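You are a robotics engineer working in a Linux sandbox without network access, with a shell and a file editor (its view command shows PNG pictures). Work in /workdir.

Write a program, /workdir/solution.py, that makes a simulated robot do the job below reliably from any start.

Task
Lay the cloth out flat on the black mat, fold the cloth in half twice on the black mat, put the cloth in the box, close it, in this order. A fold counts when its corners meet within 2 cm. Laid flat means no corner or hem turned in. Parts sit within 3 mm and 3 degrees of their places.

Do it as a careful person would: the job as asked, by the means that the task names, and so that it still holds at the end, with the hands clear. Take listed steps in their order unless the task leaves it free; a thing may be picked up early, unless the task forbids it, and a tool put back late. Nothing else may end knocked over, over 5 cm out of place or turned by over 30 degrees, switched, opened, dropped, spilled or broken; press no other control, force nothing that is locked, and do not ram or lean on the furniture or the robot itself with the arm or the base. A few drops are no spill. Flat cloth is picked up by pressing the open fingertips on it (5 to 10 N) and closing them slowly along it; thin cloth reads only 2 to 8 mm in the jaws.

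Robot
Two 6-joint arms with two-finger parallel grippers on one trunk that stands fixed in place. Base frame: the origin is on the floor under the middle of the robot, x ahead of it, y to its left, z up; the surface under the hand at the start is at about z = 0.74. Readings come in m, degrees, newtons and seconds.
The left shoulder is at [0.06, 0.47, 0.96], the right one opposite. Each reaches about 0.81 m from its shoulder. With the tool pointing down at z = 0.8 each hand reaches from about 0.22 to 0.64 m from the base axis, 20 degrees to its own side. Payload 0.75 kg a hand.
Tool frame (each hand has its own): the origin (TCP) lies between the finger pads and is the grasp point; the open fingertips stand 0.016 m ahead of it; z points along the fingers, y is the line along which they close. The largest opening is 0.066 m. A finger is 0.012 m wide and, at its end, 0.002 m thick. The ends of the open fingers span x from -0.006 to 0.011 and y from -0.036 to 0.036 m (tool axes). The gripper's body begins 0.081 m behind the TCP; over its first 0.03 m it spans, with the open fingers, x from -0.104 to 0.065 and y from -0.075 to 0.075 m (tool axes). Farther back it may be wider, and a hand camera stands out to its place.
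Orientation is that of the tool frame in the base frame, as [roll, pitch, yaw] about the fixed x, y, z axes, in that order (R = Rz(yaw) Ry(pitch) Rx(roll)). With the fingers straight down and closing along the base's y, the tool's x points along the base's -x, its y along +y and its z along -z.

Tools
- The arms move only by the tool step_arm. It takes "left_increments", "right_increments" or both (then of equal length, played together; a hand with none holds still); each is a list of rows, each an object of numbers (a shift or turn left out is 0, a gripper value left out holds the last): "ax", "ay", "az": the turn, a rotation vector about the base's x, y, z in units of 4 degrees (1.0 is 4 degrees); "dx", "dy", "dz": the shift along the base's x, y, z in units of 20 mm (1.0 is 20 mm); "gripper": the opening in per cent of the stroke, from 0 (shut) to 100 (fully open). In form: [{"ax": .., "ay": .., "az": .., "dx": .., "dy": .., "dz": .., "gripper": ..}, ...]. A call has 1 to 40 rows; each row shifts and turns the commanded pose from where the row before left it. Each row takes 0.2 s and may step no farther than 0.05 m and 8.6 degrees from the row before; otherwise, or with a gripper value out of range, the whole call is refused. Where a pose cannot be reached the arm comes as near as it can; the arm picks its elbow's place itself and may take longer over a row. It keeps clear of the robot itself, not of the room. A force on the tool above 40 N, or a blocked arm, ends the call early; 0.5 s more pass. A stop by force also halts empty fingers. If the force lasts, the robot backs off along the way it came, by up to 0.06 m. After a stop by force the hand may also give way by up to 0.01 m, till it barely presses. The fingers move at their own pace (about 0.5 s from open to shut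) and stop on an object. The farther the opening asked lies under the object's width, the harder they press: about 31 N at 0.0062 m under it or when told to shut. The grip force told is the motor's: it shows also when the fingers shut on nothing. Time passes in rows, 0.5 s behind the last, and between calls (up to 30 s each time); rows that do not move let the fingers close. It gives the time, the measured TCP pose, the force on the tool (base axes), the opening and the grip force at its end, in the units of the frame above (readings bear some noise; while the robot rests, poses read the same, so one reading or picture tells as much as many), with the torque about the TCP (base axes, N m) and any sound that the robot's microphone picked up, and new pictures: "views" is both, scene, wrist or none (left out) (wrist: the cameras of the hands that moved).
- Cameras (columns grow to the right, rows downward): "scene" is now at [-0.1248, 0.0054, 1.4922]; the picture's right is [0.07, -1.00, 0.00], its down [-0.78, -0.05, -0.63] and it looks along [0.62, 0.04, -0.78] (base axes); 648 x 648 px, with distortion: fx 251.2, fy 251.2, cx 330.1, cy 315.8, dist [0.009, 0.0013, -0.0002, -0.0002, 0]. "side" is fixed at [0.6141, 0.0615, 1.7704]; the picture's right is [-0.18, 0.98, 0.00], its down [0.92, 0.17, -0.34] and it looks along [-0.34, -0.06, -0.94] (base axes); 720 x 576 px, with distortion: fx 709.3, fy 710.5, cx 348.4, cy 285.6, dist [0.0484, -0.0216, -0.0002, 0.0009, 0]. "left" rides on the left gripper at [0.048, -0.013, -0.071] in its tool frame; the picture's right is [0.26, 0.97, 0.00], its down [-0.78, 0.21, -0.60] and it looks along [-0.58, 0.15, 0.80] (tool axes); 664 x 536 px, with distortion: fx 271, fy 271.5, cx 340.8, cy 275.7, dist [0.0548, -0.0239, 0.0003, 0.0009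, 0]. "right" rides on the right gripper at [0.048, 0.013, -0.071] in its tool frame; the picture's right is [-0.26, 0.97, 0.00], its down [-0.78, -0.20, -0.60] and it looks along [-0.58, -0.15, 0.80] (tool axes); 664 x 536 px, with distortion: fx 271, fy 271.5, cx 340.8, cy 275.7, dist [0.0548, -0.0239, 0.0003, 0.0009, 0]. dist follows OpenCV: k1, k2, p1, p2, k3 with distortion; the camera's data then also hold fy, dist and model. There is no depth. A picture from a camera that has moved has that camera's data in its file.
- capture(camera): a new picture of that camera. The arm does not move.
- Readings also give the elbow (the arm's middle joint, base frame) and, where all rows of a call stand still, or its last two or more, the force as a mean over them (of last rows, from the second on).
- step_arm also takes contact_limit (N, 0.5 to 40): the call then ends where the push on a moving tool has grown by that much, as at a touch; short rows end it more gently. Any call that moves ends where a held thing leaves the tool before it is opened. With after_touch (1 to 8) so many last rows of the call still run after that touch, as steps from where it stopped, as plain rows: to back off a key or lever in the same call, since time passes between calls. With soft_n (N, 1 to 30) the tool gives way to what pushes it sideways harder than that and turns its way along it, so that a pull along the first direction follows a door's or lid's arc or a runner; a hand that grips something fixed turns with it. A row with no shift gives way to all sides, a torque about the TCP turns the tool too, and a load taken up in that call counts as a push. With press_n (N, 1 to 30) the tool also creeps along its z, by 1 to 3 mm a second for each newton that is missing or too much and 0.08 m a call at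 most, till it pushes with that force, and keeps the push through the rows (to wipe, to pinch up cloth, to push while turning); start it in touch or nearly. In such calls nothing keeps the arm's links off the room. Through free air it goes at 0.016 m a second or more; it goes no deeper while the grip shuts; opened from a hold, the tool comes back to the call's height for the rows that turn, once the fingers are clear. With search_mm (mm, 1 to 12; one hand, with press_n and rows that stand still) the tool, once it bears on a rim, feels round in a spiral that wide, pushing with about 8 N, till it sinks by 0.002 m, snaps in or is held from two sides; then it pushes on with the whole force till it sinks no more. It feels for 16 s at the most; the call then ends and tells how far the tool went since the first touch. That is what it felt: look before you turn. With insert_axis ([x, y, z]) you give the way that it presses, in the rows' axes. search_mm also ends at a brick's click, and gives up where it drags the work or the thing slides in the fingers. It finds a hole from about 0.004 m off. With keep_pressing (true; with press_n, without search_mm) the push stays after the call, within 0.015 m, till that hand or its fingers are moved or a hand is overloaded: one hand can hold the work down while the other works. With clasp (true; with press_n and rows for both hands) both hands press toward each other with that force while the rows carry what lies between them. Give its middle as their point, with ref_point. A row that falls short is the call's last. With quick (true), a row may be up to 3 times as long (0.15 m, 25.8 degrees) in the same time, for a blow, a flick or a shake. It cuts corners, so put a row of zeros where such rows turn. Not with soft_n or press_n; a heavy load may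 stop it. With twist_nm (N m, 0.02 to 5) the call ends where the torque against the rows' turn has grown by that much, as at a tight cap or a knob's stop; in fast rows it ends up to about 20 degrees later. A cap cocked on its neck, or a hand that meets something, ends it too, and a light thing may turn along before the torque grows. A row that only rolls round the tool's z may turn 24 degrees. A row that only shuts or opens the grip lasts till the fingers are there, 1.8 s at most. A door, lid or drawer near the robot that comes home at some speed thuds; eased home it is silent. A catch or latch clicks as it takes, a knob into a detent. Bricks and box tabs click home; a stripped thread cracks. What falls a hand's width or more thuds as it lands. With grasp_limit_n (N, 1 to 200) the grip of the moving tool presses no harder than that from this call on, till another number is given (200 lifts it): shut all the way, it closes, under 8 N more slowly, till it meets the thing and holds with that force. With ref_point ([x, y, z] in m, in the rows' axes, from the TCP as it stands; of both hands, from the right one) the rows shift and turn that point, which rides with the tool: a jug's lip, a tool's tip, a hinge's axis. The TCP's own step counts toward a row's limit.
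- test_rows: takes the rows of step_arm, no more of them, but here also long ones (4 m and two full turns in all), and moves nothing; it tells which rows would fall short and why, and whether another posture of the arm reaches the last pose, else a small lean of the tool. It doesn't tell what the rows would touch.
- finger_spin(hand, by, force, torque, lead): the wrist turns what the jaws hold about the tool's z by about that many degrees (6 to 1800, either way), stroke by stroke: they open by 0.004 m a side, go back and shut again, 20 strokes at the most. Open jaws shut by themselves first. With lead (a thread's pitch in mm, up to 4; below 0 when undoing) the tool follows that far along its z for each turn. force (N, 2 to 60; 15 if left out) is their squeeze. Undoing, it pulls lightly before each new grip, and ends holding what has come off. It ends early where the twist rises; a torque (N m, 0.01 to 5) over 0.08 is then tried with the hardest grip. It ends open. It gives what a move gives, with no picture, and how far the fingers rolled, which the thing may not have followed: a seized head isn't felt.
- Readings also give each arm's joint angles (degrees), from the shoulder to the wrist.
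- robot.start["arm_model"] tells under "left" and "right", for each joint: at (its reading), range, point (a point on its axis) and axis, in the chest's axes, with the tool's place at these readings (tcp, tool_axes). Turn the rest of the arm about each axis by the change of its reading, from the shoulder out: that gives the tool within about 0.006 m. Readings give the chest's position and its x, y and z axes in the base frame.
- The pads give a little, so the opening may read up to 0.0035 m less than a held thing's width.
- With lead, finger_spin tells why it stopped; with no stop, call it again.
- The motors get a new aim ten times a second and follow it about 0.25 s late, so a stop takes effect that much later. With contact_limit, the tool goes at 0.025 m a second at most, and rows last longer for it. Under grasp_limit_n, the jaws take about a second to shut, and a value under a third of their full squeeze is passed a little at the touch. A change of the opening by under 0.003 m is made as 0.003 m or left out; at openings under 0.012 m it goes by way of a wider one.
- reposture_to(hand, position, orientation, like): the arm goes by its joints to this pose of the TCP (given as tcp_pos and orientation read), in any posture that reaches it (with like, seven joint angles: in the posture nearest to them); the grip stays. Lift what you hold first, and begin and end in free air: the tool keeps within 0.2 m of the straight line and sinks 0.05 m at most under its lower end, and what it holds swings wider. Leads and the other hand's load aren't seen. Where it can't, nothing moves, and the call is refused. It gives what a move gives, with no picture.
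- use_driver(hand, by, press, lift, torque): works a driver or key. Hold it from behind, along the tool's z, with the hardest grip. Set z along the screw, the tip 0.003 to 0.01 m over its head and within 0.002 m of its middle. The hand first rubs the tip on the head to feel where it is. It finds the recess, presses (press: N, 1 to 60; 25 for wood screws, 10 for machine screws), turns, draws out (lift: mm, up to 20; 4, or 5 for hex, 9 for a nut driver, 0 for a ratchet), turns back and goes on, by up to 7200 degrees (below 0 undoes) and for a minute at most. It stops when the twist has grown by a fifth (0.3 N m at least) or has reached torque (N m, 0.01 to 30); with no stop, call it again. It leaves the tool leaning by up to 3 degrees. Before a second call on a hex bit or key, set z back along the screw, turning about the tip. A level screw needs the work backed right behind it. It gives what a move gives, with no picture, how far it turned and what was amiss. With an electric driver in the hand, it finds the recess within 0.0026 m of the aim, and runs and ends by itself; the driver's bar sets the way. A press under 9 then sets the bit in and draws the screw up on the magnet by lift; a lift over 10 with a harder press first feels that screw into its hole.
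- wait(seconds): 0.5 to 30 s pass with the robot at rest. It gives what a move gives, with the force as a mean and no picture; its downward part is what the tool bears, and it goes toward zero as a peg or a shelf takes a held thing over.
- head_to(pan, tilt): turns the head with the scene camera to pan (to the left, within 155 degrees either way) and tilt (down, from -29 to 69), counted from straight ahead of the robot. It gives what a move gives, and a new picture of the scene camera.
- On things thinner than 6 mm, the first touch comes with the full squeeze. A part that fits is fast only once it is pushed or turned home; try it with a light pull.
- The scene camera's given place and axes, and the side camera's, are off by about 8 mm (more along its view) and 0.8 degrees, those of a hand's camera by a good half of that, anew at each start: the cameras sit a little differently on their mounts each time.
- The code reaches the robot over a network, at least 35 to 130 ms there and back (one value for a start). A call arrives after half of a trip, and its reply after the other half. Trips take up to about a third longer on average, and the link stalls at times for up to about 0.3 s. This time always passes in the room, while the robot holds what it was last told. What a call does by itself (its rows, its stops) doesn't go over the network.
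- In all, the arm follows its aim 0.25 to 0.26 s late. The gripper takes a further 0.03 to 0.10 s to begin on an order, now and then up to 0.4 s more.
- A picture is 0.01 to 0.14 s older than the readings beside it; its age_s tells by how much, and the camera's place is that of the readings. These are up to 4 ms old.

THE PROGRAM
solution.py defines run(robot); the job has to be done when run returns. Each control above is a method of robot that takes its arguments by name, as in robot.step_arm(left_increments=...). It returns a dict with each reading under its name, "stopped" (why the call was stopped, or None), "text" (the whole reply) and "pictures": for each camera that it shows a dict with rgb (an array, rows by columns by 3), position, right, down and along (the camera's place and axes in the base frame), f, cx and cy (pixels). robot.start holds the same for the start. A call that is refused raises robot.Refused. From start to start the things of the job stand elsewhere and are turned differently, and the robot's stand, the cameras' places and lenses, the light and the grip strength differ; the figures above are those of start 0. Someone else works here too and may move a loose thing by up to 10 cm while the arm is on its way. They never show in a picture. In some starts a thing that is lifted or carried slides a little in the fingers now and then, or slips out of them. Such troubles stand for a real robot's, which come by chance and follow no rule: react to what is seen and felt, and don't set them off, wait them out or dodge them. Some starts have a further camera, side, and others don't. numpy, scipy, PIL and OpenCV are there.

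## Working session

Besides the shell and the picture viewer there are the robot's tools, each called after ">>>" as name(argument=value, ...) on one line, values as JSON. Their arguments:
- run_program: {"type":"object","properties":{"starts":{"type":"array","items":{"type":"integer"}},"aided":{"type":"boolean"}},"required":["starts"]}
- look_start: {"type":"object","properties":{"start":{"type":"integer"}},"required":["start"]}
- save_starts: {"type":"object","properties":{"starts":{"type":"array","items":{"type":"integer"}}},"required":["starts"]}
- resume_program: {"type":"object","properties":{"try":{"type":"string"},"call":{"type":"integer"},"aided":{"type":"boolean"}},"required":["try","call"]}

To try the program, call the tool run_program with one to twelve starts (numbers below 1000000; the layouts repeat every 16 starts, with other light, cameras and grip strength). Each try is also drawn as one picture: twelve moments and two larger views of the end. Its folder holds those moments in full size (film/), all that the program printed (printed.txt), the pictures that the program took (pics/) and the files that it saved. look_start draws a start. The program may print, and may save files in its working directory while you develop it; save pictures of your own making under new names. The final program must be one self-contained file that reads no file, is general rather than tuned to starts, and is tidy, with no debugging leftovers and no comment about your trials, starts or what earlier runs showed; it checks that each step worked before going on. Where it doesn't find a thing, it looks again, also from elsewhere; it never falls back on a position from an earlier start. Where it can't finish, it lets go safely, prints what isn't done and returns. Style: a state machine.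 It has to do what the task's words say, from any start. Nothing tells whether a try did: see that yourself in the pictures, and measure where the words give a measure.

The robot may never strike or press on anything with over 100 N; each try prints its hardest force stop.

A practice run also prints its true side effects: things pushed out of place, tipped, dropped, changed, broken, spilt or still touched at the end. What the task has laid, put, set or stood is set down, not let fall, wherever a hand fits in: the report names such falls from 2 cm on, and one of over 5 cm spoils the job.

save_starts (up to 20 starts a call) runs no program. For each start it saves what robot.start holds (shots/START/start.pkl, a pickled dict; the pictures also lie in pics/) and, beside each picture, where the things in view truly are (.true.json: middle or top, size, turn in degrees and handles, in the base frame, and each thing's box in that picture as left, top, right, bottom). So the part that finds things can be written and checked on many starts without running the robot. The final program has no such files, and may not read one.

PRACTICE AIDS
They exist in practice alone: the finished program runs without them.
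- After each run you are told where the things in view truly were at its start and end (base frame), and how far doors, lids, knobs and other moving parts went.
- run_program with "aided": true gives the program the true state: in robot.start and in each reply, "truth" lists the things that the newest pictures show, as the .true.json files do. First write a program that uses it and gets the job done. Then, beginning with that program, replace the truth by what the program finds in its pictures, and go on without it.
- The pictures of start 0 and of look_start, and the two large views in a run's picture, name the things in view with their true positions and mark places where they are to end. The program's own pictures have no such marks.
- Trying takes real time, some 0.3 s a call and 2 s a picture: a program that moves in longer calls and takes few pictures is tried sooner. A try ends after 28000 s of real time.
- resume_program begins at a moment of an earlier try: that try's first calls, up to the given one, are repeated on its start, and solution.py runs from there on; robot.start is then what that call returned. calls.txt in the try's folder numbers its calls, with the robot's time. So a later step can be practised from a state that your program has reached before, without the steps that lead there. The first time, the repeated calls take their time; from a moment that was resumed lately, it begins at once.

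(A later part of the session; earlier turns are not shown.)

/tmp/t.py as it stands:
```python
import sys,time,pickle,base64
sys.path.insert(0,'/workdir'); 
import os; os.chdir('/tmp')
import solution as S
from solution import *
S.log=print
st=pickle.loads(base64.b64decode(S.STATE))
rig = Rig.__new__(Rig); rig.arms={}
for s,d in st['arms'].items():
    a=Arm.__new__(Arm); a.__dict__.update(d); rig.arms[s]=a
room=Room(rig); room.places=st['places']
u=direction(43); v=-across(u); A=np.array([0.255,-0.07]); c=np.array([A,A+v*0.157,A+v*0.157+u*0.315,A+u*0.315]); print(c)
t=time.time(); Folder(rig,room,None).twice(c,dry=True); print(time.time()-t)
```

```bash
cd /workdir; cat src/h_fold.py dev/lab.py dev/z.py dev/w.py dev/v.py
```

```text
# ---------------------------------------------------------------- folding

class Folder:
    """Folds by lifting the fold line and laying the two halves down together, their corners trailing."""
    NEAR = 0.285              # where the near edge of the cloth is laid
    HALF = CLOTH / 2

    def __init__(self, rig, room, hands):
        self.rig, self.room, self.hands = rig, room, hands

    def left_limit(self, near, far):
        """How far to the left cloth may lie between these distances from the robot."""
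        xs = np.linspace(near, far, 12)
        for y in np.arange(0.16, -0.1, -0.005):
            if min(self.room.floor_gaps(np.c_[xs, np.full(12, y - back)], without=("lid",)).min() for back in (0.0, 0.05, 0.1)) > 0.035:
                return y
        return -0.1

    def once(self, corners):
        """Folds the flat cloth across the middle of its left and right hems."""
        hands = self.hands
        middles = {"left": (corners[0] + corners[3]) / 2, "right": (corners[1] + corners[2]) / 2}
        line = unit(middles["left"] - middles["right"])
        grips = [self.room.grip(side, middles[side] - SIGN[side] * line * 0.012, across(line), 0.05) for side in SIDES]
        if not all(grips):
            raise Trouble("the hems are out of reach")
        if not hands.pinch(grips):
            return False
        span = hands.span()
        hands.square_up()
        end = self.NEAR + self.HALF - 0.006
        y = min(0.0, self.left_limit(0.22, end + 0.03) - self.HALF)
        hands.carry({side: [at_height(hands.tip(side), 0.86)] for side in SIDES}, step=0.015, rest=0)
        hands.abreast(y, span, [(end - 0.10, 0.92), (end - 0.19, 0.92)], step=0.015)
        JOB.truth('hang1')  #dev
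        hands.abreast(y, span, [(end - 0.16, 0.875), (end - 0.04, 0.775), (end, 0.752)], step=0.015)
        hands.let_go(SIDES, 0.045)
        return True

    def twice(self, corners):
        """Folds the strip across the middle of its open edge, which is near, and of its folded edge."""
        hands, room = self.hands, self.room
        near, far = (corners[0] + corners[1]) / 2, (corners[2] + corners[3]) / 2
        line = unit(far - near)
        hems = room.grip("left", near, line, 0.044, bite=0.036, layers=2)
        fold = room.grip("right", far - line * 0.006, across(line), 0.05)
        if not (hems and fold):
            raise Trouble("the folded cloth is out of reach")
        self.rig.park(["left"])
        if not hands.pinch([fold], lift=0.008):
            return False
        aside = [pose for _, pose in room.leanings("right", hands.tip("right"), fold.pose[1])
                 if min(room.apart({"right": pose, "left": raised(hems.at(opening), height)})
                        for opening, height in ((hems.opening, 0.05), (hems.opening, 0.0), (0.0, 0.0))) > 0.015]
        if not aside:
            raise Trouble("the hands have no room beside each other")
        hands.keep_going({"right": aside[:1]})
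        if not hands.pinch([hems], lift=0.008):
            return False
        JOB.close_up('right', 'fold'); JOB.close_up('left', 'hems')  #dev
        tips = {"left": tip_of(hems.at(0.0)), "right": tip_of(fold.pose)}
        axes = {"left": hems.at(0.0)[1], "right": fold.pose[1]}
        middle = (tips["left"] + tips["right"]) / 2
        twist = wrap(90.0 - heading(tips["left"] - tips["right"]))
        y = min(-0.01, self.left_limit(0.26, 0.56) - 0.105)
        end = 0.52
        top, start = at_height(middle, 0.915), np.array([0.28, y, 0.915])
        way = [(at_height(middle, 0.79), 0.0), (top, 0.0)] + [(top + (start - top) * t, twist * t) for t in (0.25, 0.5, 0.75, 1.0)]
        way += [(np.array([x, y, z]), twist) for x, z in ((0.29, 0.873), (0.39, 0.865), (end - 0.04, 0.778), (end, 0.755))]
        route = [{side: hands.pose(side) for side in SIDES}]
        for point, angle in way:
            route.append(room.pair({side: point + rot_z(angle) @ ((tips[side] - middle) * [1, 1, 0]) for side in SIDES},
                                   {side: rot_z(angle) @ axes[side] for side in SIDES}, route[-1], steady="left"))
        log('  leans', [[round(lean_of(b[k])) for k in SIDES] for b in route], 'roll', [round(norm(turn_vector(b['left'][1] @ (rot_z(w[1]) @ axes['left']).T))) for b, w in zip(route[1:], way)])  #dev
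        for part in (route[1:-4], route[-4:-3], route[-3:-2], route[-2:]):
            hands.keep_going({side: [poses[side] for poses in part] for side in SIDES}, step=0.015, twist=4.0, rest=3)
            JOB.truth('fold2 %s' % [self.rig.arms[k].opening for k in SIDES]); JOB.side_shot('f2')  #dev
        hands.let_go(SIDES, 0.035)
        return True

    def stow(self, corners):
        """Lifts the packet by the corner where all its layers are joined and lays it in the box."""
        hands, room = self.hands, self.room
        inward = unit(corners.mean(0) - corners[0])
        grip = room.grip("left", corners[0], inward, 0.06, bite=0.05, layers=4, leeway=15)
        if not grip:
            raise Trouble("the folded cloth is out of reach")
        self.rig.park(["right"])
        if not hands.pinch([grip]):
            return False
        JOB.close_up('left', 'C')  #dev
        length = self.HALF * math.sqrt(2) - 0.03
        box = room.places["box"]
        way = min((direction(box[2] + 45.0 + 90.0 * k) for k in range(4)), key=lambda way: way @ inward)
        top = TABLE + BOX_HEIGHT + length + 0.04
        tip = hands.tip("left")[:2]
        hands.carry({"left": [at_height(tip + inward * 0.03, 0.85), at_height(tip + inward * 0.08, top)]}, step=0.015)
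        JOB.truth('hang %s' % self.rig.arms['left'].opening); JOB.side_shot('hang')  #dev
        hands.closing["left"] += wrap(heading(-way) - heading(inward))
        floor = TABLE + 0.004
        hands.carry({"left": [at_height(box[:2] - way * 0.085, top), at_height(box[:2] - way * 0.085, floor + length + 0.015)]}, step=0.015, rest=3)
        JOB.truth('over')  #dev
        hands.carry({"left": [at_height(box[:2] + way * s, floor + z) for s, z in ((-0.075, length - 0.02), (0.05, 0.045), (0.072, 0.018))]},
                    step=0.012, without=("box",))
        hands.let_go(["left"], 0.016)
        return True
def mosaic(views,c,half=0.21,px=420,z=0.743):
    g=np.stack(np.meshgrid(np.linspace(half,-half,px),np.linspace(half,-half,px),indexing='ij'),-1).reshape(-1,2)+c
    P=np.c_[g,np.full(len(g),z)]; best=np.full(len(g),1e9); out=np.zeros((len(g),3))
    for v in views:
        im=balanced(v); val,seen=sample(v,im,P); gain=2.9/np.median(im[yellowness(v)>0.3][:,0]) if (yellowness(v)>0.3).sum()>50 else 1
        cost=np.linalg.norm(P[:,:2]-v.C[:2],axis=1)+(5 if v.name=='scene' else 0); cost[~seen]=1e9
        k=cost<best; out[k]=val[k]*gain; best[k]=cost[k]
    return np.clip(out*72,0,255).reshape(px,px,3)[...,::-1].astype(np.uint8).copy(), lambda p:(int((half-(p[1]-c[1]))/(2*half)*px),int((half-(p[0]-c[0]))/(2*half)*px))

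class Lab:
    def __init__(s, rig, room):
        s.rig, s.room, s.h = rig, room, Hands(rig, room); s.n = 0
    def truth(s, text=''):
        for cam in ('side', 'scene'):
            try: t = thing(s.rig.robot.capture(camera=cam), 'cloth')
            except s.rig.robot.Refused: continue
            if t: break
        s.t = t; s.oc = oc = np.array(t['own_corners'])
        log('TRUTH', text, 't=%.0f' % s.rig.reply['time'], 'open', t['lies_open'], 'top', t['top_z'], t['own_corners'], 'sides', [round(norm(oc[i] - oc[i - 1]), 3) for i in range(4)], 'max', round(max(norm(a - b) for a in oc for b in oc), 3))
        return oc
    def view_pose(s, side, target, dist, roll=0, beside=None, least=0):
        for l in range(least, 70, 4):
            pose = s.rig.viewpoint(side, at_height(target, TABLE), dist, l, roll)
            if s.rig.arms[side].margin(*pose) > 2 and s.room.clearance(*pose) > 0.02 and pose[0][1] * SIGN[side] > (beside if beside is not None else -9): return pose
        return None
    def snap(s, text, half=0.2):
        rig = s.rig; rig.park(); oc = s.truth(text); c = np.array(s.t['centre'][:2])
        views = []
        for dx in ((-0.10, 0.06) if s.t['lies_open'] > 0.40 else (-0.05,)):
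            poses = {}
            for side in SIDES:
                t = c + [dx, 0.03 * SIGN[side]]
                poses[side] = s.view_pose(side, t, 0.42, heading(t - rig.arms[side].shoulder[:2]) * 0.8, beside=c[1] * SIGN[side] + 0.11)
            poses = {k: p for k, p in poses.items() if p}
            rig.swing(poses, rest=1); views += [rig.look(side) for side in poses]
        s.n += 1
        pickle.dump(dict(views=[{k: v for k, v in w.__dict__.items() if k not in ('relative', 'yellow')} for w in views], truth=s.t, places=s.room.places), open('snap%02d.pkl' % s.n, 'wb'))
        im, px = mosaic(views, c, half, 480)
        for i, p in enumerate(oc): cv2.circle(im, px(p), 2, (0, 0, 255), -1); cv2.putText(im, str(i), (px(p)[0] + 4 + 9 * (i % 2), px(p)[1] + 12 * (i // 2)), 0, 0.45, (255, 255, 255), 1)
        shot(im, '%s %.2f' % (text, s.t['lies_open'])); s.views = views
        return oc
    def side_shot(s, text):
        shot(s.rig.look('scene').rgb[130:430, 190:490, ::-1].repeat(2, 0).repeat(2, 1), text)
    def ordered(s):
        """near-left, near-right, far-right, far-left"""
        oc = s.oc[:, :2]
        k = int(np.argmin([(oc[i] + oc[i - 1])[0] for i in range(4)])); idx = [(k - 1) % 4, k, (k + 1) % 4, (k + 2) % 4]
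        if oc[idx[0], 1] < oc[idx[1], 1]: idx = [idx[1], idx[0], idx[3], idx[2]]
        return oc[idx]
    def lane(s, span):
        return min(0.0, square(s.room.places['box'], BOX_HALF)[:, 1].min() - 0.075 - span / 2)
    def upright(s, side, tip, opening=0.0):
        return s.room.pose(side, np.asarray(tip, float), s.h.closing[side], opening) or s.h.carrying(side, tip)

def quad(o):
    c = o.corners(); log('QUAD', c.round(3).tolist(), [round(norm(c[i] - c[i - 1]), 3) for i in range(4)]); return c

def _cu(s, side, text):
    v = s.rig.look(side); u = v.project(s.h.tip(side))[0].astype(int)
    shot(cv2.resize(v.rgb[u[1] - 150:u[1] + 150, u[0] - 150:u[0] + 150, ::-1], None, fx=1.5, fy=1.5), text)
Lab.close_up = _cu

def _near(s, p, text, side='left'):
    s.rig.park([OTHER[side]]); pose = s.view_pose(side, p, 0.2); s.rig.swing({side: pose}, rest=2); v = s.rig.look(side)
    im = topview(v, p, 0.06, 480, 0.746)
    for i, q in enumerate(s.oc):
        u = v.on_plane(v.project(q), 0.746)[0][:2]; x = (int((0.06 - (u[1] - p[1])) * 4000), int((0.06 - (u[0] - p[0])) * 4000))
        cv2.circle(im, x, 2, (0, 0, 255), -1); cv2.putText(im, str(i), (x[0] + 4, x[1]), 0, 0.5, (255, 255, 255), 1)
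    shot(im, text)
Lab.near = _near
def once(s, corners, yaw=-90.0, P=(0.255, 0.125), offset=0.0):
    hands, room = s.hands, s.room
    middles = {"left": (corners[0] + corners[3]) / 2, "right": (corners[1] + corners[2]) / 2}
    line = unit(middles["left"] - middles["right"])
    grips = [room.grip(side, middles[side] - SIGN[side] * line * 0.012 + across(line) * offset, across(line), 0.05) for side in SIDES]
    if not hands.pinch(grips, lift=0.01): hands.let_go(SIDES); return False
    span = hands.span(); mid = (hands.tip('left') + hands.tip('right'))[:2] / 2
    h0 = heading(hands.tip("left") - hands.tip("right")); twist = wrap(90 + yaw - h0)
    u = direction(yaw); v = across(u)
    end = np.array(P) + u * (s.HALF - 0.006) + v * s.HALF
    start = end - u * 0.215
    c0 = dict(hands.closing)
    way = [(mid, 0.86, 0), (mid, 0.92, 0)] + [(mid + (start - mid) * t, 0.92, twist * t) for t in (0.25, 0.5, 0.75, 1)]
    way += [(end - u * a, z, twist) for a, z in ((0.19, 0.875), (0.06, 0.785), (0, 0.755))]
    route = {k: [] for k in SIDES}
    for p, z, a in way:
        for k in SIDES:
            hands.closing[k] = c0[k] + a
            route[k].append(hands.carrying(k, at_height(p + SIGN[k] * direction(h0 + a) * span / 2, z)))
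    log('apart', [round(room.apart({'left': a, 'right': b}), 3) for a, b in zip(route['left'], route['right']) if a and b])
    log('leans', {k: [p and round(lean_of(p)) for p in r] for k, r in route.items()})
    hands.keep_going({k: r[:-3] for k, r in route.items()}, step=0.015, twist=4.0)
    JOB.truth('hang1')
    hands.keep_going({k: r[-3:] for k, r in route.items()}, step=0.015)
    hands.let_go(SIDES, 0.045)
    return True
Folder.once = once


def lean_grip(room, side, point, inward, opening, bite, layers, least=0):
    middle = point + inward * (bite - opening / 2)
    closing = room.natural(side, middle, heading(inward))
    pose = room.pose(side, at_height(middle, TABLE), closing, opening, least=least)
    pose = room.pose(side, at_height(middle + unit(pose[1][:2, 2]) * min(1, lean_of(pose) / 10) * 0.005, TABLE), closing, opening, least=least)
    return Grip(side, pose, closing, opening, inward, layers)

def twice(s, c, bite=0.035, release='pressed', skew=30, pitch=0):
    hands, room, rig = s.hands, s.room, s.rig
    d = unit(c[0] + c[1] - c[2] - c[3]); e = unit(c[3] - c[2])
    inward = {'left': direction(heading(d) + skew), 'right': direction(heading(d) - skew)}
    src = {'left': c[3], 'right': c[2]}; dst = {'left': c[0], 'right': c[1]}
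    grips = [lean_grip(room, k, src[k] - e * SIGN[k] * 0.009, inward[k], bite + 0.012, bite, 2) for k in SIDES]
    log('grips', [(round(g.closing), round(lean_of(g.pose))) for g in grips], room.apart({g.side: g.at(0) for g in grips}))
    if not hands.pinch(grips, lift=0.01): hands.let_go(SIDES); return False
    JOB.close_up('left', 'P'); JOB.close_up('right', 'A'); JOB.truth('held')
    H = {k: src[k] - e * SIGN[k] * 0.009 + inward[k] * bite for k in SIDES}
    mirror = lambda v: v - 2 * d * (v @ d)
    G = {k: dst[k] + mirror(H[k] - src[k]) for k in SIDES}
    out = {k: -mirror(inward[k]) for k in SIDES}
    closing = {g.side: g.closing for g in grips}
    route = [{side: hands.pose(side) for side in SIDES}]
    for t, z in ((0.12, 0.04), (0.33, 0.085), (0.5, 0.10), (0.7, 0.085), (0.88, 0.05), (1, 0.018)):
        axes = {k: leaned(hand_axes(closing[k] - SIGN[k] * 2 * skew * t), -d, pitch * t) for k in SIDES}
        route.append(room.pair({k: at_height(H[k] + (G[k] - H[k]) * t, TABLE + z) for k in SIDES}, axes, route[-1], 'left'))
    log('  leans', [[round(lean_of(b[k])) for k in SIDES] for b in route])
    hands.keep_going({side: [poses[side] for poses in route[1:4]] for side in SIDES}, step=0.012, twist=4.0); JOB.truth('apex'); JOB.side_shot('apex')
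    hands.keep_going({side: [poses[side] for poses in route[4:]] for side in SIDES}, step=0.012, twist=4.0)
    rig.settle(route[-1]); JOB.truth('over'); JOB.close_up('left', 'P'); JOB.close_up('right', 'A')
    if release == 'pressed':
        land = {k: raised(route[-1][k], -0.012) for k in SIDES}
        hands.touch_down(land, 3.0, settle=False)
        opens = np.linspace(0, 0.04, 9)
        hands.rub({k: [((land[k][0] + at_height(out[k] * o / 2, 0), land[k][1]), o) for o in opens] for k in SIDES}, 3.0)
        JOB.truth('open'); JOB.close_up('left', 'P'); JOB.close_up('right', 'A')
        hands.lift_off(SIDES)
    else:
        hands.let_go(SIDES, 0.03)
    return True
Folder.twice = twice

def real_tips(o):
    c = o.corners(); out = []
    for i in range(4):
        w = unit(unit(c[i] - c[i - 1]) + unit(c[i] - c[(i + 1) % 4]))
        out.append(o.rim[np.argmax(o.rim @ w)] + w * 0.002)
    log('TIPS', np.round(out, 3).tolist())
    return np.array(out)

def slide_box(rig, room, goal):
    box = room.places['box']; way = np.asarray(goal) - box[:2]; a = rig.arms['left']
    u = max((direction(box[2] + 90 * k) for k in range(4)), key=lambda u: u @ way)
    closing = room.natural('left', box[:2] + u * 0.1055, heading(u))
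    ends = [room.pose('left', at_height(p + u * 0.1055, TABLE + BOX_HEIGHT - 0.022), closing, 0.035, without=('box',)) for p in (box[:2], np.asarray(goal))]
    log('box grip', [e and lean_of(e) for e in ends])
    rig.swing({'left': raised(ends[0], 0.08)}, 0.035); rig.go({'left': raised(ends[0], 0.035)}); rig.settle({'left': ends[0]})
    rig.play({'left': [(a.goal, 0.0, 0.0)] * 4}); log('box held', a.opening, rig.reply['left_grip_force'], a.force)
    put = (ends[0][0] + at_height(way, 0), ends[0][1])
    rig.follow({'left': [raised(ends[0], 0.003), raised(put, 0.003)]}, step=0.015, contact=True); log('slid', a.opening, (a.p - put[0]) * 1000, a.force, rig.stopped)
    rig.go({'left': put}, contact=True); rig.play({'left': [(a.goal, 0.03, 0.0)] * 4}, contact=True); rig.go({'left': raised(put, 0.08)})
    room.places['box'] = np.r_[goal, box[2]]
    log('box truth', thing(rig.robot.capture(camera='scene'), 'cloth box'))
def finger_pose(room, side, point, push, opening, rise):
    """the pushing finger's inner face at point, facing `push`; the other finger `rise` higher"""
    middle = point + push * opening / 2
    closing = room.natural(side, middle, heading(push))
    return tilted(room.pose(side, at_height(middle, TABLE), closing, opening), push, rise, opening)

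def glide(hands, side, pose, shift, force, openings=None, n=8):
    path = [((pose[0] + at_height(shift * t, 0), pose[1]), None if openings is None else openings[0] + (openings[1] - openings[0]) * t) for t in np.linspace(0, 1, n + 1)]
    hands.rub({side: path}, force)

def tamp(L, side, start, shift, opening=0.06, rise=0.012, force=4.0):
    h, rig = L.h, L.rig; pose = finger_pose(L.room, side, np.array(start), unit(shift), opening, rise)
    rig.swing({side: raised(pose, 0.06)}, opening); h.touch_down({side: pose}, force)
    glide(h, side, pose, np.array(shift), force); L.truth('tamped')
    back = (h.pose(side)[0] - at_height(unit(shift) * 0.006, -0.004), pose[1])
    rig.follow({side: [back, raised(back, 0.06)]}, step=0.01)

def drag(L, side, start, shift, force=3.0):
    h, rig = L.h, L.rig; start = np.array(start)
    pose = L.room.pose(side, at_height(start, TABLE + 0.004), L.room.natural(side, start, heading(shift)))
    rig.swing({side: raised(pose, 0.06)}, 0.0); h.touch_down({side: pose}, force)
    glide(h, side, pose, np.array(shift), force); L.truth('dragged')
    rig.go({side: raised(h.pose(side), 0.06)}, step=0.01)

def squeeze(L, side, middle, line, to, force=5.0):
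    h, rig = L.h, L.rig; middle = np.array(middle)
    pose = L.room.pose(side, at_height(middle, TABLE), L.room.natural(side, middle, line), 0.066)
    rig.swing({side: raised(pose, 0.06)}, 0.066); h.touch_down({side: pose}, force)
    glide(h, side, pose, np.zeros(2), force, (0.066, to)); L.truth('squeezed %.4f' % rig.arms[side].opening); L.close_up(side, 'squeezed')
    return pose

def check(L, text, side='left'):
    L.truth(text); L.near(L.oc[:, :2].mean(0), text, side)
def squeeze_grip(room, side, tip, out, inset):
    return room.grip(side, tip - out * inset, across(out), 0.066)

def stow(L, tip, out, inset=0.02, shift=0.0):
    h, room, rig = L.h, L.room, L.rig
    rig.park(['right'])
    grip = squeeze_grip(room, 'left', tip, out, inset)
    if not h.pinch([grip], lift=0.012): h.let_go(['left']); return False
    L.close_up('left', 'held %.4f' % rig.arms['left'].opening); L.truth('held')
    length = CLOTH / 2 * math.sqrt(2) - inset
    box = room.places['box']
    way = max((direction(box[2] + 45.0 + 90.0 * k) for k in range(4)), key=lambda way: way @ out)
    top = TABLE + BOX_HEIGHT + length + 0.03
    p = h.tip('left')[:2]
    h.carry({'left': [at_height(p - out * 0.02, 0.83), at_height(p - out * 0.09, 0.93), at_height(p - out * 0.1, top)]}, step=0.015)
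    L.truth('hang %s' % rig.arms['left'].opening); L.side_shot('hang')
    h.closing['left'] += wrap(heading(way) - heading(out))
    floor = TABLE + 0.004
    at = lambda s, z: at_height(box[:2] + way * (s + shift), floor + z)
    h.carry({'left': [at(-0.07, top - floor), at(-0.07, length + 0.01)]}, step=0.015, rest=3)
    L.truth('over'); shot(rig.look('scene').rgb[130:370, 120:360, ::-1].repeat(2, 0).repeat(2, 1), 'over')
    h.carry({'left': [at(-0.05, length - 0.025), at(0.02, 0.11)]}, step=0.012, without=('box',))
    shot(rig.look('scene').rgb[130:370, 120:360, ::-1].repeat(2, 0).repeat(2, 1), 'mid')
    h.carry({'left': [at(0.07, 0.045), at(0.085, 0.008)]}, step=0.012, without=('box',))
    L.truth('down')
    h.let_go(['left'], 0.02)
    L.truth('stowed')
    pose = L.view_pose('left', box[:2], 0.33); rig.swing({'left': pose}); shot(topview(rig.look('left'), box, 0.16, 480, 0.75), 'box')
    return True
```

```bash
cd /workdir; cat dev/u.py dev/t.py dev/e26.py dev/e27.py dev/common.py dev/devhdr.py dev/mk.sh dev/mkr.sh
```

```text
def level_poses(room, side, point, closing, opening):
    arm, out = room.rig.arms[side], []
    for flip in (0, 180):
        for lean in range(-36, 37, 3):
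            R = hand_axes(closing + flip, lean)
            p = at_height(point, TABLE) - R @ [0.002, 0.0, TIP] + UP * 0.007 * abs(math.sin(math.radians(lean)))
            if arm.margin(p, R) > 2.5 and arm.margin(p + UP * 0.06, R) > 2.5 and room.clearance(p, R, opening) > 0.006: out.append((abs(lean), (p, R), closing + flip))
    return out

def both(room, points, closings, opening, gap=0.03):
    opts = {k: level_poses(room, k, points[k], closings[k], opening) for k in SIDES}
    for _, a, b in sorted(((a[0] ** 2 + b[0] ** 2, a, b) for a in opts['left'] for b in opts['right']), key=lambda x: x[0]):
        if room.apart({'left': a[1], 'right': b[1]}) > gap:
            return [Grip('left', a[1], a[2], opening, None, 1), Grip('right', b[1], b[2], opening, None, 1)]

def approach(self, grips):
    if len(grips) == 2 and norm(grips[0].pose[0] - grips[1].pose[0]) < 0.25:
        w = unit(grips[0].pose[0] - grips[1].pose[0])
        self.rig.swing({g.side: (g.pose[0] + UP * 0.1 + w * SIGN[g.side] * 0.06, g.pose[1]) for g in grips}, grips[0].opening, rest=0)
        self.rig.go({g.side: raised(g.at(g.opening), 0.06) for g in grips}, rest=0)
    else:
        self.rig.swing({grip.side: raised(grip.at(grip.opening), 0.10) for grip in grips}, max(grip.opening for grip in grips), rest=0)
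Hands.approach = approach

def twice(self, near, far, inset=0.005, fin=0.006, shift=0.0, travel=0.22, end=0.30, y=None, way_sign=-1, opening=0.05):
    hands, room = self.hands, self.room
    line = unit(far - near); along = across(line) * np.sign(across(line)[0] + 1e-3 * across(line)[1])
    grips = both(room, {'left': near + line * inset + along * shift, 'right': far - line * fin + along * shift}, {k: heading(along) for k in SIDES}, opening)
    log('grips', [(round(g.closing), round(lean_of(g.pose)), self.rig.arms[g.side].joints_for(*g.pose).round()) for g in grips], room.apart({g.side: g.pose for g in grips}))
    if not hands.pinch(grips, lift=0.025): hands.let_go(SIDES); return False
    JOB.close_up('left', 'hems %.4f' % self.rig.arms['left'].opening); JOB.close_up('right', 'fold %.4f' % self.rig.arms['right'].opening); JOB.truth('held')
    tips = {g.side: tip_of(g.pose) for g in grips}
    axes = {g.side: g.pose[1] for g in grips}
    middle = (tips["left"] + tips["right"]) / 2
    y = middle[1] if y is None else y
    top, start = at_height(middle, 0.93), np.array([end - way_sign * travel, y, 0.93])
    way = [at_height(middle, 0.79), top, start]
    way += [np.array([end - way_sign * x, y, z]) for x, z in ((travel - 0.03, 0.875), (0.06, 0.785), (0, 0.76))]
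    route = [{side: hands.pose(side) for side in SIDES}]
    for point in way:
        route.append(room.pair({side: point + (tips[side] - middle) * [1, 1, 0] for side in SIDES}, axes, route[-1], steady="left"))
    log('  leans', [[round(lean_of(b[k])) for k in SIDES] for b in route])
    for part in (route[1:-3], route[-3:]):
        hands.keep_going({side: [poses[side] for poses in part] for side in SIDES}, step=0.015, twist=4.0, rest=3)
        JOB.truth('fold2 %s' % [self.rig.arms[k].opening for k in SIDES]); JOB.side_shot('f2')
    hands.let_go(SIDES, 0.035)
    self.rig.go({k: (hands.pose(k)[0] + [0, SIGN[k] * 0.08, 0.03], hands.pose(k)[1]) for k in SIDES}, rest=0)
    return True
Folder.twice = twice

def edge_at(L, p, out):
    o = Outline([L.rig.look('left')]); q = o.rim[np.abs((o.rim - p) @ across(out)) < 0.02]; q = q[np.abs((q - p) @ out) < 0.03]
    return p + out * np.median((q - p) @ out)
def plan_flip(room, src, dst, out0, out1, inset, openings, first):
    """src, dst: corner tips; out0/out1: their outward directions before and after."""
    second = OTHER[first]
    H = {k: src[k] - out0[k] * inset[k] for k in SIDES}; G = {k: dst[k] - out1[k] * inset[k] for k in SIDES}
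    yaw = {k: wrap(heading(out1[k]) - heading(out0[k])) for k in SIDES}
    picks = {}
    for k in SIDES:
        opts = sorted(level_poses(room, k, H[k], heading(out0[k]) + 90, openings[k]), key=lambda o: o[0])
        picks[k] = [next(o for o in opts if o[2] == c) for c in {o[2] for o in opts}]
    best = None
    for a in picks[first]:
        for b in picks[second]:
            grips = {first: Grip(first, a[1], a[2], openings[first], None, 1), second: Grip(second, b[1], b[2], openings[second], None, 1)}
            aside = [pose for _, pose in room.leanings(first, at_height(H[first], TABLE + 0.012), hand_axes(a[2]))
                     if min(room.apart({first: pose, second: raised(b[1], z)}) for z in (0, 0.05)) > 0.022]
            if not aside: log('no aside', a[2], b[2]); continue
            route = [{first: aside[0], second: b[1]}]
            try:
                for t, z in ((0.1, 0.045), (0.3, 0.095), (0.5, 0.115), (0.7, 0.10), (0.9, 0.055), (1, 0.02), (1, 0.008)):
                    route.append(room.pair({k: at_height(H[k] + (G[k] - H[k]) * t, TABLE + z) for k in SIDES}, {k: hand_axes(grips[k].closing + yaw[k] * t) for k in SIDES}, route[-1], first))
            except Trouble: log('no route', a[2], b[2], len(route)); continue
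            leans = [[round(lean_of(r[k])) for k in SIDES] for r in route]; cost = np.sum(leans) + 5 * (a[0] + b[0])
            log('  plan', round(a[2]), round(b[2]), a[0], b[0], leans)
            if best is None or cost < best[0]: best = (cost, grips, route)
    return best[1:]

def twice(self, c, inset=(0.014, 0.014), short=0.0, dry=False):
    """c: A (open, near), P, Q, B"""
    hands, room, rig = self.hands, self.room, self.rig
    d = unit(c[2] + c[3] - c[0] - c[1]); e = unit(c[0] + c[3] - c[1] - c[2])
    src = {'left': c[0], 'right': c[1]}; dst = {'left': c[3] - d * short, 'right': c[2] - d * short}
    out0 = {'left': unit(-d + e), 'right': unit(-d - e)}; out1 = {'left': unit(d + e), 'right': unit(d - e)}
    grips, route = plan_flip(room, src, dst, out0, out1, dict(zip(SIDES, inset)), {k: 0.06 for k in SIDES}, 'right')
    if dry: return
    rig.park(['left'])
    if not hands.pinch([grips['right']], lift=0.012): hands.let_go(['right']); return False
    JOB.close_up('right', 'P %.4f' % rig.arms['right'].opening)
    hands.keep_going({'right': [route[0]['right']]})
    if not hands.pinch([grips['left']], lift=0.012): hands.let_go(SIDES); return False
    JOB.close_up('left', 'A %.4f' % rig.arms['left'].opening); JOB.truth('A held')
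    hands.keep_going({k: [r[k] for r in route[1:4]] for k in SIDES}, step=0.012, twist=4.0); JOB.truth('apex'); JOB.side_shot('apex')
    hands.keep_going({k: [r[k] for r in route[4:-1]] for k in SIDES}, step=0.012, twist=4.0)
    rig.settle(route[-1], step=0.006); JOB.truth('over'); JOB.close_up('left', 'A')
    hands.let_go(SIDES, 0.025)
    rig.go({k: (hands.pose(k)[0] + [-0.03, SIGN[k] * 0.08, 0.03], hands.pose(k)[1]) for k in SIDES}, rest=0)
    return True
Folder.twice = twice

def strip_corners(c):
    k = int(np.argmin(c[:, 0])); return np.roll(c, -k, axis=0)
def run(robot):
    global JOB
    rig, room, _ = load_state(robot); JOB = L = Lab(rig, room); F = Folder(rig, room, L.h); L.snap('flat')
    F.once(quad(Outline(L.views)), yaw=-47.0, P=(0.255, -0.07)); L.snap('fold1')
    c = strip_corners(real_tips(Outline(L.views, 0.003)))
    rig.park(); save_state(rig, room, 'f1', c)
    F.twice(c); L.snap('fold2', 0.14); check(L, 'T'); rig.park(); save_state(rig, room, 'f2')
def run(robot):
    global JOB
    rig, room, _ = load_state(robot); rig.park(opening=0.05)
    out = []
    target = np.array([0.45, 0.10, 1.12])
    for lean, cam in ((0, (0.25, -0.17, 1.17)), (60, (0.22, -0.12, 1.10))):
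        eye = np.array(cam); z = unit(target + UP * 0.06 - eye); z = unit(z - UP * 0.45); x = unit(UP - z * z[2]); R = np.c_[x, np.cross(z, x), z]
        pose = (eye, R); log('margin', rig.arms['right'].margin(*pose)); rig.swing({'right': pose}, 0.066)
        for roll in range(-150, 151, 30):
            pose = (target, rot_z(-44) @ rot_y(180 - lean) @ rot_z(roll)); rig.swing({'left': pose}, rest=2)
            a = rig.arms['left']
            for cam_name in ('right', 'scene'):
                v = rig.look(cam_name); out.append((dict(v.__dict__), a.p.copy(), a.R.copy(), a.q.copy()))
        rig.park()
    pickle.dump(out, open('hull.pkl', 'wb'))
    for cl, cr in ((180, 0), (0, 180), (90, 90), (90, 0), (45, 45), (135, 45), (45, 135), (0, 0)):
        poses = {'left': (np.array([0.33, 0.15, 0.9]), hand_axes(cl)), 'right': (np.array([0.33, -0.10, 0.9]), hand_axes(cr))}
        rig.swing(poses)
        r = robot.test_rows(left_increments=[dict(dy=-0.25)] * 40)
        log(cl, cr, r['text'][:400])
    rig.park()

def survey(rig, room):
    rig.park(opening=0.0)
    rig.take(rig.robot.head_to(pan=0, tilt=45))
    scene = rig.look('scene')
    places = {k: fit_place([scene], k, search_block(scene, k), (8, 4))[0] for k in ('lid', 'box')}
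    S = [(k, scene) for k in places]
    c = {k: at_height(p, 0.76) for k, p in places.items()}
    near = {'left': 'box', 'right': 'lid'}
    for d, lean, roll in ((0.42, 35, 0), (0.34, 20, 65), (0.30, -8, 40), (0.36, 5, -20), (0.33, 20, -70), (0.27, 10, 0)):
        poses = {}
        for s in SIDES:
            for l in range(lean, 60, 4):
                poses[s] = rig.viewpoint(s, c[near[s]], d, l, roll * SIGN[s])
                if rig.arms[s].margin(*poses[s]) > 2: break
        rig.swing(poses, rest=2)
        S += [(near[s], rig.look(s)) for s in SIDES]
    for s in SIDES:
        rig.park()
        for d, roll in ((0.36, 0), (0.32, 50), (0.32, -50)):
            for l in range(0, 70, 3):
                pose = rig.viewpoint(s, c[near[OTHER[s]]], d, l, roll)
                if rig.arms[s].margin(*pose) > 2: break
            else: continue
            rig.swing({s: pose}, rest=2)
            S.append((near[OTHER[s]], rig.look(s)))
    rig.park()
    found, agrees = calibrate(rig, S, places)
    found['lid'][2] = handle_heading([rig.place_view(v) for k, v in S if k == 'lid' and v.name == 'right'], found['lid'])
    room.places = found
    log('survey', found, np.array(agrees) * 1)

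def state_of(rig, room):
    return dict(arms={s: (a.offsets, a.mount, a.shift, a.given_mount, a.slack) for s, a in rig.arms.items()}, scene=rig.scene_error, places=room.places)

def restore(robot, st, start):
    robot.start = dict(start, **{k: v for k, v in robot.start.items() if k != 'pictures'})

def move_lid(rig, room, side, goal):
    lid = room.places['lid']
    closing = room.natural(side, lid, lid[2] + 90)
    grip = room.pose(side, at_height(lid, TABLE + 0.019), closing, 0.05, without=('lid',), level=False)
    log('lid grip', grip and lean_of(grip))
    rig.swing({side: raised(grip, 0.10)}, opening=0.05)
    rig.go({side: raised(grip, 0.03)}); rig.settle({side: grip})
    a = rig.arms[side]
    rig.play({side: [(a.goal, 0.008, 0.0)] * 5})
    log('lid held', a.opening, rig.reply[side + '_grip_force'])
    twist = wrap(goal[2] - lid[2], 90)
    Z = rot_z(twist)
    put = (at_height(goal, 0) + Z @ (grip[0] - at_height(lid, 0)), Z @ grip[1])
    log('put margin', a.margin(*put))
    rig.follow({side: [raised(grip, 0.035), raised(put, 0.035)]}, step=0.02)
    log('carried', a.opening, (a.p - put[0]) * 1000)
    rig.go({side: put}, step=0.008)
    log('put', a.opening, (a.p - put[0]) * 1000, a.force)
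    rig.play({side: [(a.goal, 0.05, 0.0)] * 4})
    rig.go({side: raised(put, 0.1)})
    room.places['lid'] = np.r_[goal[:2], lid[2] + twist]

def touch_down(rig, poses, force=7.0):
    rig.settle({s: raised(p, 0.012) for s, p in poses.items()}, within=0.002, tries=2)
    rig.go({s: raised(p, -0.001) for s, p in poses.items()}, step=0.005, contact=True)
    for _ in range(4):
        z = {s: rig.arms[s].p[2] for s in poses}
        for s in poses: rig.arms[s].goal = rig.arms[s].q.copy()
        rig.play({s: [(rig.arms[s].goal, None, force)] * 2 for s in poses}, contact=True)
        dz = {s: z[s] - rig.arms[s].p[2] for s in poses}
        log('  touch', {s: (round(dz[s] * 1000, 1), ((rig.arms[s].p - poses[s][0]) * 1000).round(1), rig.arms[s].force) for s in poses})
        if max(dz.values()) < 0.0012: break

def pinch(rig, poses, opening, force=7.0, rows=10):
    rig.go({s: raised(p, 0.05) for s, p in poses.items()}, opening=opening)
    touch_down(rig, poses, force)
    rig.play({s: [(rig.arms[s].goal, o, force) for o in np.r_[np.linspace(opening, 0, rows + 1)[1:], 0, 0]] for s in poses}, contact=True)
    log('  pinched', {s: (rig.arms[s].opening, rig.reply[s + '_grip_force'], ((rig.arms[s].p - poses[s][0]) * 1000).round(1)) for s in poses})

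def release(rig, sides, opening=0.04, up=0.08):
    rig.play({s: [(rig.arms[s].goal, o, 0.0) for o in np.r_[np.linspace(0.008, opening, 4), opening]] for s in sides})
    rig.go({s: raised(rig.arms[s].pose_at(rig.arms[s].goal), up) for s in sides}, step=0.015)

def cloth_truth(rig, cam='side'):
    r = rig.robot.capture(camera=cam); t = thing(r, 'cloth')
    log('truth t=%.0f' % r.get('time', -1), t and (t['own_corners'], t['lies_open'], t['top_z']))
    return t

def carry(rig, room, routes, closing, **k):
    R = {}
    for s, pts in routes.items():
        R[s] = []
        for p in pts:
            pose = room.pose(s, np.asarray(p, float), closing[s], level=False)
            if pose is None: log('NO POSE', s, p); raise Trouble('pose')
            R[s].append(pose)
    ok = rig.follow(R, **k)
    log('  carried', ok, {s: (tip_of((rig.arms[s].p, rig.arms[s].R)).round(3), rig.arms[s].opening, round(lean_of(R[s][-1]))) for s in routes}, rig.stopped or '')
    return ok

def save_state(rig, room, tag='state', extra=None):
    arms = {}
    for s, a in rig.arms.items():
        d = dict(a.__dict__); d['lens'] = {k: v for k, v in a.lens.items() if k != 'rgb'}; arms[s] = d
    pickle.dump(dict(arms=arms, scene=rig.scene_error, places=room.places, extra=extra, t=rig.reply['time']), open(tag + '.pkl', 'wb'))
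    log('SAVED', tag, 'time', rig.reply['time'])

def load_state(robot):
    import base64
    st = pickle.loads(base64.b64decode(STATE))
    rig = Rig.__new__(Rig); rig.robot = robot; rig.arms = {}; rig.scene_error = st['scene']; rig.stopped = None
    for s, d in st['arms'].items():
        a = Arm.__new__(Arm); a.__dict__.update(d); rig.arms[s] = a
    rig.take(robot.wait(seconds=0.5))
    for a in rig.arms.values(): a.rebase()
    room = Room(rig); room.places = st['places']
    return rig, room, st['extra']

def yellow(view):
    im = balanced(view)
    return ((im[..., 0] - im[..., 2]) > 0.35 * im[..., 0] + 0.15) & (im[..., 1] > 0.72 * im[..., 0]) & view.free

def corner_dir(view, m, c):
    a = np.radians(np.arange(0, 360, 10)); d = np.c_[np.cos(a), np.sin(a)]
    v = np.mean([sample(view, m.astype(np.float32), np.c_[c[:2] + d * r, np.full(36, c[2])])[0] for r in (0.015, 0.025, 0.035)], axis=0)
    return v.mean(), unit(v @ d)

def gpose(room, s, g, h, opening, slack=(0, 15, -15, 30, -30, 45, -45, 60, -60, 90), least=0):
    for dh in slack:
        cl = room.natural(s, g, h + dh)
        pose = room.pose(s, at_height(g, TABLE), cl, opening, least=least)
        if pose: return pose, cl
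    return None, None

def tips(rig): return {s: tip_of((a.p, a.R)) for s, a in rig.arms.items()}

def topview(view, centre, half=0.06, px=400, z=0.742):
    g = np.stack(np.meshgrid(np.linspace(half, -half, px), np.linspace(half, -half, px), indexing='ij'), -1).reshape(-1, 2) + np.asarray(centre)[:2]
    v, seen = sample(view, view.rgb, np.c_[g, np.full(len(g), z)])
    return (v * seen[:, None]).reshape(px, px, 3)[..., ::-1].astype(np.uint8).copy()

SHOTS = []
def shot(im, text=''):
    im = im.copy(); cv2.putText(im, text, (4, 18), 0, 0.6, (0, 0, 255), 2); SHOTS.append(im); cv2.imwrite('shot%02d.png' % len(SHOTS), im)

def peek(rig, room, targets, dist=0.20):
    poses = {}
    for s, c in targets.items():
        for l in range(0, 60, 4):
            poses[s] = rig.viewpoint(s, at_height(c, TABLE), dist, l, 0)
            if rig.arms[s].margin(*poses[s]) > 2 and room.clearance(*poses[s]) > 0.01: break
    rig.swing(poses, rest=2)
    return {s: rig.look(s) for s in targets}

def corner_in(view, guess, outward):
    o = Outline([view]); p = o.points[np.linalg.norm(o.points - guess[:2], axis=1) < 0.05]
    return p[np.argmax(p @ outward)]

def pinch(rig, poses, opening, force=7.0, rows=8):
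    rig.go({s: raised(p, 0.05) for s, p in poses.items()}, opening=opening)
    touch_down(rig, poses, force)
    ok = rig.play({s: [(rig.arms[s].goal, o, force) for o in np.r_[np.linspace(opening, 0, rows + 1)[1:], 0, 0]] for s in poses}, contact=True)
    if not ok:
        log('  STOPPED', rig.stopped, rig.reply['text'][:300])
        ok = rig.play({s: [(rig.arms[s].goal, 0.0, force)] * 3 for s in poses}, contact=True)
    log('  pinched', {s: (rig.arms[s].opening, rig.reply[s + '_grip_force'], ((rig.arms[s].p - poses[s][0]) * 1000).round(1)) for s in poses})

def shut(rig, sides, opening, force=7.0):
    for _ in range(8):
        now = {s: min(opening, rig.arms[s].opening) for s in sides}
        n = max(1, math.ceil(max(now.values()) / 0.006))
        if rig.play({s: [(rig.arms[s].goal, o, force) for o in np.r_[np.linspace(now[s], 0, n + 1)[1:], 0, 0]] for s in sides}, contact=True): break
        log('   shut stopped', rig.stopped[:60], [rig.arms[s].opening for s in sides])

def pinch(rig, poses, opening, force=7.0):
    rig.go({s: raised(p, 0.04) for s, p in poses.items()}, opening=opening)
    touch_down(rig, poses, force)
    shut(rig, list(poses), opening, force)
    log('  pinched', {s: (rig.arms[s].opening, rig.reply[s + '_grip_force'], ((rig.arms[s].p - poses[s][0]) * 1000).round(1)) for s in poses})

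def slide(rig, shifts, openings, force, n=10):
    """pressed on the mat, shift the hands while the jaws go from openings[0] to openings[1]"""
    base = {s: (rig.arms[s].p.copy(), rig.arms[s].R.copy()) for s in shifts}
    ts = list(np.arange(1, n + 1) / n) + [1.0]
    t0 = rig.reply['time']
    for _ in range(6):
        ok = rig.play({s: [(rig.arms[s].joints_for(base[s][0] + at_height(shifts[s] * t, 0), base[s][1]), None if openings is None else openings[0] + (openings[1] - openings[0]) * t, force) for t in ts] for s in shifts}, contact=True)
        if ok: break
        log('   slide stopped', rig.stopped[:60])
        k = int(rig.stopped.split('row ')[1].split()[0].strip(':,')) if 'row ' in rig.stopped else 1
        ts = ts[min(k, len(ts) - 1):]
    log('  slid', {s: (((rig.arms[s].p - base[s][0]) * 1000).round(1), (shifts[s] * 1000).round(1), rig.arms[s].opening) for s in shifts})

def show_corners(rig, room, oc, pairs, text):
    for idx in pairs:
        V = peek(rig, room, {s: oc[i] for s, i in idx.items()})
        for s, i in idx.items(): shot(topview(V[s], oc[i]), '%s c%d' % (text, i))

import pickle, builtins, time as _time
np.set_printoptions(precision=4, suppress=True, linewidth=170)
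LOG = open("log.txt", "w")
def log(*a): builtins.print(*a, file=LOG, flush=True)
def thing(r, n):
    t = [t for t in r.get('truth', []) if t['name'] == n]
    return t[0] if t else None
#!/bin/bash
cd /workdir; cat src/[a-y]_*.py dev/devhdr.py dev/common.py "$@" > solution.py; python3 -m py_compile solution.py && echo built
#!/bin/bash
# mkr.sh RUN TAG files...
cd /workdir; run=$1; tag=$2; shift; shift
python3 - <<P
import base64,pickle,re
b=open('runs/$run/$tag.pkl','rb').read(); t=pickle.loads(b)['t']
open('dev/_state.py','w').write('STATE=%r\n'%base64.b64encode(b).decode())
print('time',t)
for l in open('runs/$run/calls.txt'):
    if re.search(r'\b%s\b'%re.escape('%.1f'%t),l[:60]): print(l[:100].rstrip())
P
dev/mk.sh dev/_state.py "$@"
```

```bash
cd /workdir; cat /tmp/t.py 2>/dev/null; ls /tmp/base.py; cat dev/t_reach.py dev/x.py dev/y.py; cat dev/sh.py
```

```text
import sys,time,pickle,base64
sys.path.insert(0,'/workdir'); 
import os; os.chdir('/tmp')
import solution as S
from solution import *
S.log=print
st=pickle.loads(base64.b64decode(S.STATE))
rig = Rig.__new__(Rig); rig.arms={}
for s,d in st['arms'].items():
    a=Arm.__new__(Arm); a.__dict__.update(d); rig.arms[s]=a
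room=Room(rig); room.places=st['places']
u=direction(43); v=-across(u); A=np.array([0.255,-0.07]); c=np.array([A,A+v*0.157,A+v*0.157+u*0.315,A+u*0.315]); print(c)
t=time.time(); Folder(rig,room,None).twice(c,dry=True); print(time.time()-t)
/tmp/base.py
import pickle,sys,glob
src=''.join(open(f).read() for f in sorted(glob.glob('/workdir/src/[a-y]_*.py')))
exec(src); exec(open('/workdir/dev/devhdr.py').read().replace('open("log.txt", "w")','sys.stdout'))
def rig_of(n):
    class R: start=pickle.load(open('/workdir/shots/%d/start.pkl'%n,'rb'))
    rig=Rig(R); return rig,Room(rig)
if __name__=='__main__':
    rig,room=rig_of(7)
    print('right hand, free lean: x=0.555')
    for z in (0.92,0.875,0.80,0.752):
        print(z,[(y,(lambda p:p and round(lean_of(p)))(room.pose('right',np.array([0.555,y,z]),180.,level=False))) for y in (-0.04,0,0.02,0.04,0.06,0.08,0.10,0.12)])
    print('left level pinch at far end')
    for x in (0.53,0.545,0.56):
      for cl in (0,15,30,45,90):
        print(x,cl,[(y,(lambda p:p and round(lean_of(p)))(room.pose('left',np.array([x,y,0.74]),cl,0.045))) for y in (0,0.02,0.04,0.06,0.08)])
    print([rig_of(n)[0].arms['left'].shoulder.round(3).tolist() for n in range(16)])
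def twice(self, corners, shift=0.017, bite=0.036, pull=0.0):
    hands, room = self.hands, self.room
    along = unit(corners[0] + corners[3] - corners[1] - corners[2])
    near, far = (corners[0] + corners[1]) / 2 + along * shift, (corners[2] + corners[3]) / 2 + along * shift
    line = unit(far - near)
    hems = room.grip("left", near, line, bite + 0.008, bite=bite, layers=2)
    fold = room.grip("right", far - line * 0.006, across(line), 0.05)
    self.rig.park(["left"])
    if not hands.pinch([fold], lift=0.008): hands.let_go(['right']); return False
    aside = [pose for _, pose in room.leanings("right", hands.tip("right"), fold.pose[1])
             if min(room.apart({"right": pose, "left": raised(hems.at(opening), height)})
                    for opening, height in ((hems.opening, 0.05), (hems.opening, 0.0), (0.0, 0.0))) > 0.015]
    hands.keep_going({"right": aside[:1]})
    if not hands.pinch([hems], lift=0.008): hands.let_go(SIDES); return False
    tips = {"left": tip_of(hems.at(0.0)), "right": tip_of(fold.pose) + at_height(line * pull, 0)}
    axes = {"left": hems.at(0.0)[1], "right": fold.pose[1]}
    middle = (tips["left"] + tips["right"]) / 2
    twist = wrap(90.0 - heading(tips["left"] - tips["right"]))
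    y = min(-0.01, self.left_limit(0.26, 0.52) - 0.105)
    end = self.NEAR + 0.012
    top, start = at_height(middle, 0.94), np.array([end + 0.19, y, 0.94])
    way = [(at_height(middle, 0.79), 0.0), (top, 0.0)] + [(top + (start - top) * t, twist * t) for t in (0.25, 0.5, 0.75, 1.0)]
    way += [(np.array([x, y, z]), twist) for x, z in ((end + 0.16, 0.885), (end + 0.04, 0.782), (end, 0.76))]
    route = [{side: hands.pose(side) for side in SIDES}]
    for point, angle in way:
        route.append(room.pair({side: point + rot_z(angle) @ ((tips[side] - middle) * [1, 1, 0]) for side in SIDES},
                               {side: rot_z(angle) @ axes[side] for side in SIDES}, route[-1], steady="left"))
    log('  leans', [[round(lean_of(b[k])) for k in SIDES] for b in route], 'roll', [round(norm(turn_vector(b['left'][1] @ (rot_z(w[1]) @ axes['left']).T))) for b, w in zip(route[1:], way)])
    for part in (route[1:-3], route[-3:]):
        hands.keep_going({side: [poses[side] for poses in part] for side in SIDES}, step=0.015, twist=4.0, rest=3)
        JOB.truth('fold2 %s' % [self.rig.arms[k].opening for k in SIDES]); JOB.side_shot('f2')
    hands.let_go(SIDES, 0.035)
    return True
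Folder.twice = twice
def flip(s, side, P, A, P2, A2, w=0.07, bite=0.04, pitch=30, release='pressed', over=0.0):
    hands, room, rig = s.hands, s.room, s.rig
    d = unit(P2 + A2 - P - A); e = unit(A - P); e2 = unit(A2 - P2)
    g = lean_grip(room, side, P + e * w, d, bite + 0.012, bite, 2)
    log('grip', round(g.closing), round(lean_of(g.pose)))
    if not hands.pinch([g], lift=0.012): hands.let_go([side]); return False
    JOB.close_up(side, 'held'); JOB.truth('held')
    H = P + e * w + d * bite; G = P2 + e2 * w - d * bite
    route = []
    for t, z in ((0.12, 0.04), (0.33, 0.085), (0.5, 0.10), (0.7, 0.09), (0.9, 0.06), (1 + over, 0.045 if over else 0.03), (1, 0.012)):
        route.append(with_tip(at_height(H + (G - H) * t, TABLE + z), leaned(hand_axes(g.closing), -d, pitch * min(1, t))))
    log('margins', [round(rig.arms[side].margin(*p)) for p in route], [round(room.clearance(*p), 3) for p in route])
    hands.keep_going({side: route[:3]}, step=0.012, twist=4.0); JOB.truth('apex'); JOB.side_shot('apex')
    hands.keep_going({side: route[3:-1]}, step=0.012, twist=4.0); JOB.truth('above'); JOB.side_shot('above')
    rig.settle({side: route[-1]}, step=0.008); JOB.truth('over'); JOB.close_up(side, 'over')
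    p, R = route[-1]; up = R[:, 1] * np.sign(R[:2, 1] @ -d)
    rig.play({side: [(rig.arms[side].joints_for(p + up * o / 2, R), o, 0.0) for o in (0.008, 0.016, 0.024, 0.03, 0.03)]})
    JOB.truth('open'); JOB.close_up(side, 'open')
    p = p + up * 0.015
    rig.follow({side: [(p - R[:, 2] * 0.04, R), (p - R[:, 2] * 0.05 + UP * 0.08, R)]}, step=0.01)
    return True
Folder.flip = flip
import sys,glob,cv2,numpy as np
run=sys.argv[1]; cols=int(sys.argv[2]); w=int(sys.argv[3]); sel=eval('np.s_[%s]'%sys.argv[4]) if len(sys.argv)>4 else slice(None)
f=sorted(glob.glob('/workdir/runs/%s/shot*.png'%run),key=lambda x:int(x.split('shot')[-1][:-4]))[sel]
ims=[cv2.imread(x) for x in f]; h=int(w*ims[0].shape[0]/ims[0].shape[1]); out=[]
for im in ims:
    s=min(w/im.shape[1],h/im.shape[0]); im=cv2.resize(im,None,fx=s,fy=s,interpolation=cv2.INTER_AREA if s<1 else cv2.INTER_CUBIC); c=np.zeros((h,w,3),np.uint8); c[:im.shape[0],:im.shape[1]]=im[:h,:w]; out.append(c)
while len(out)%cols: out.append(np.zeros_like(out[0]))
cv2.imwrite('/workdir/view/m.png',np.vstack([np.hstack(out[i:i+cols]) for i in range(0,len(out),cols)])); print(len(f))
```

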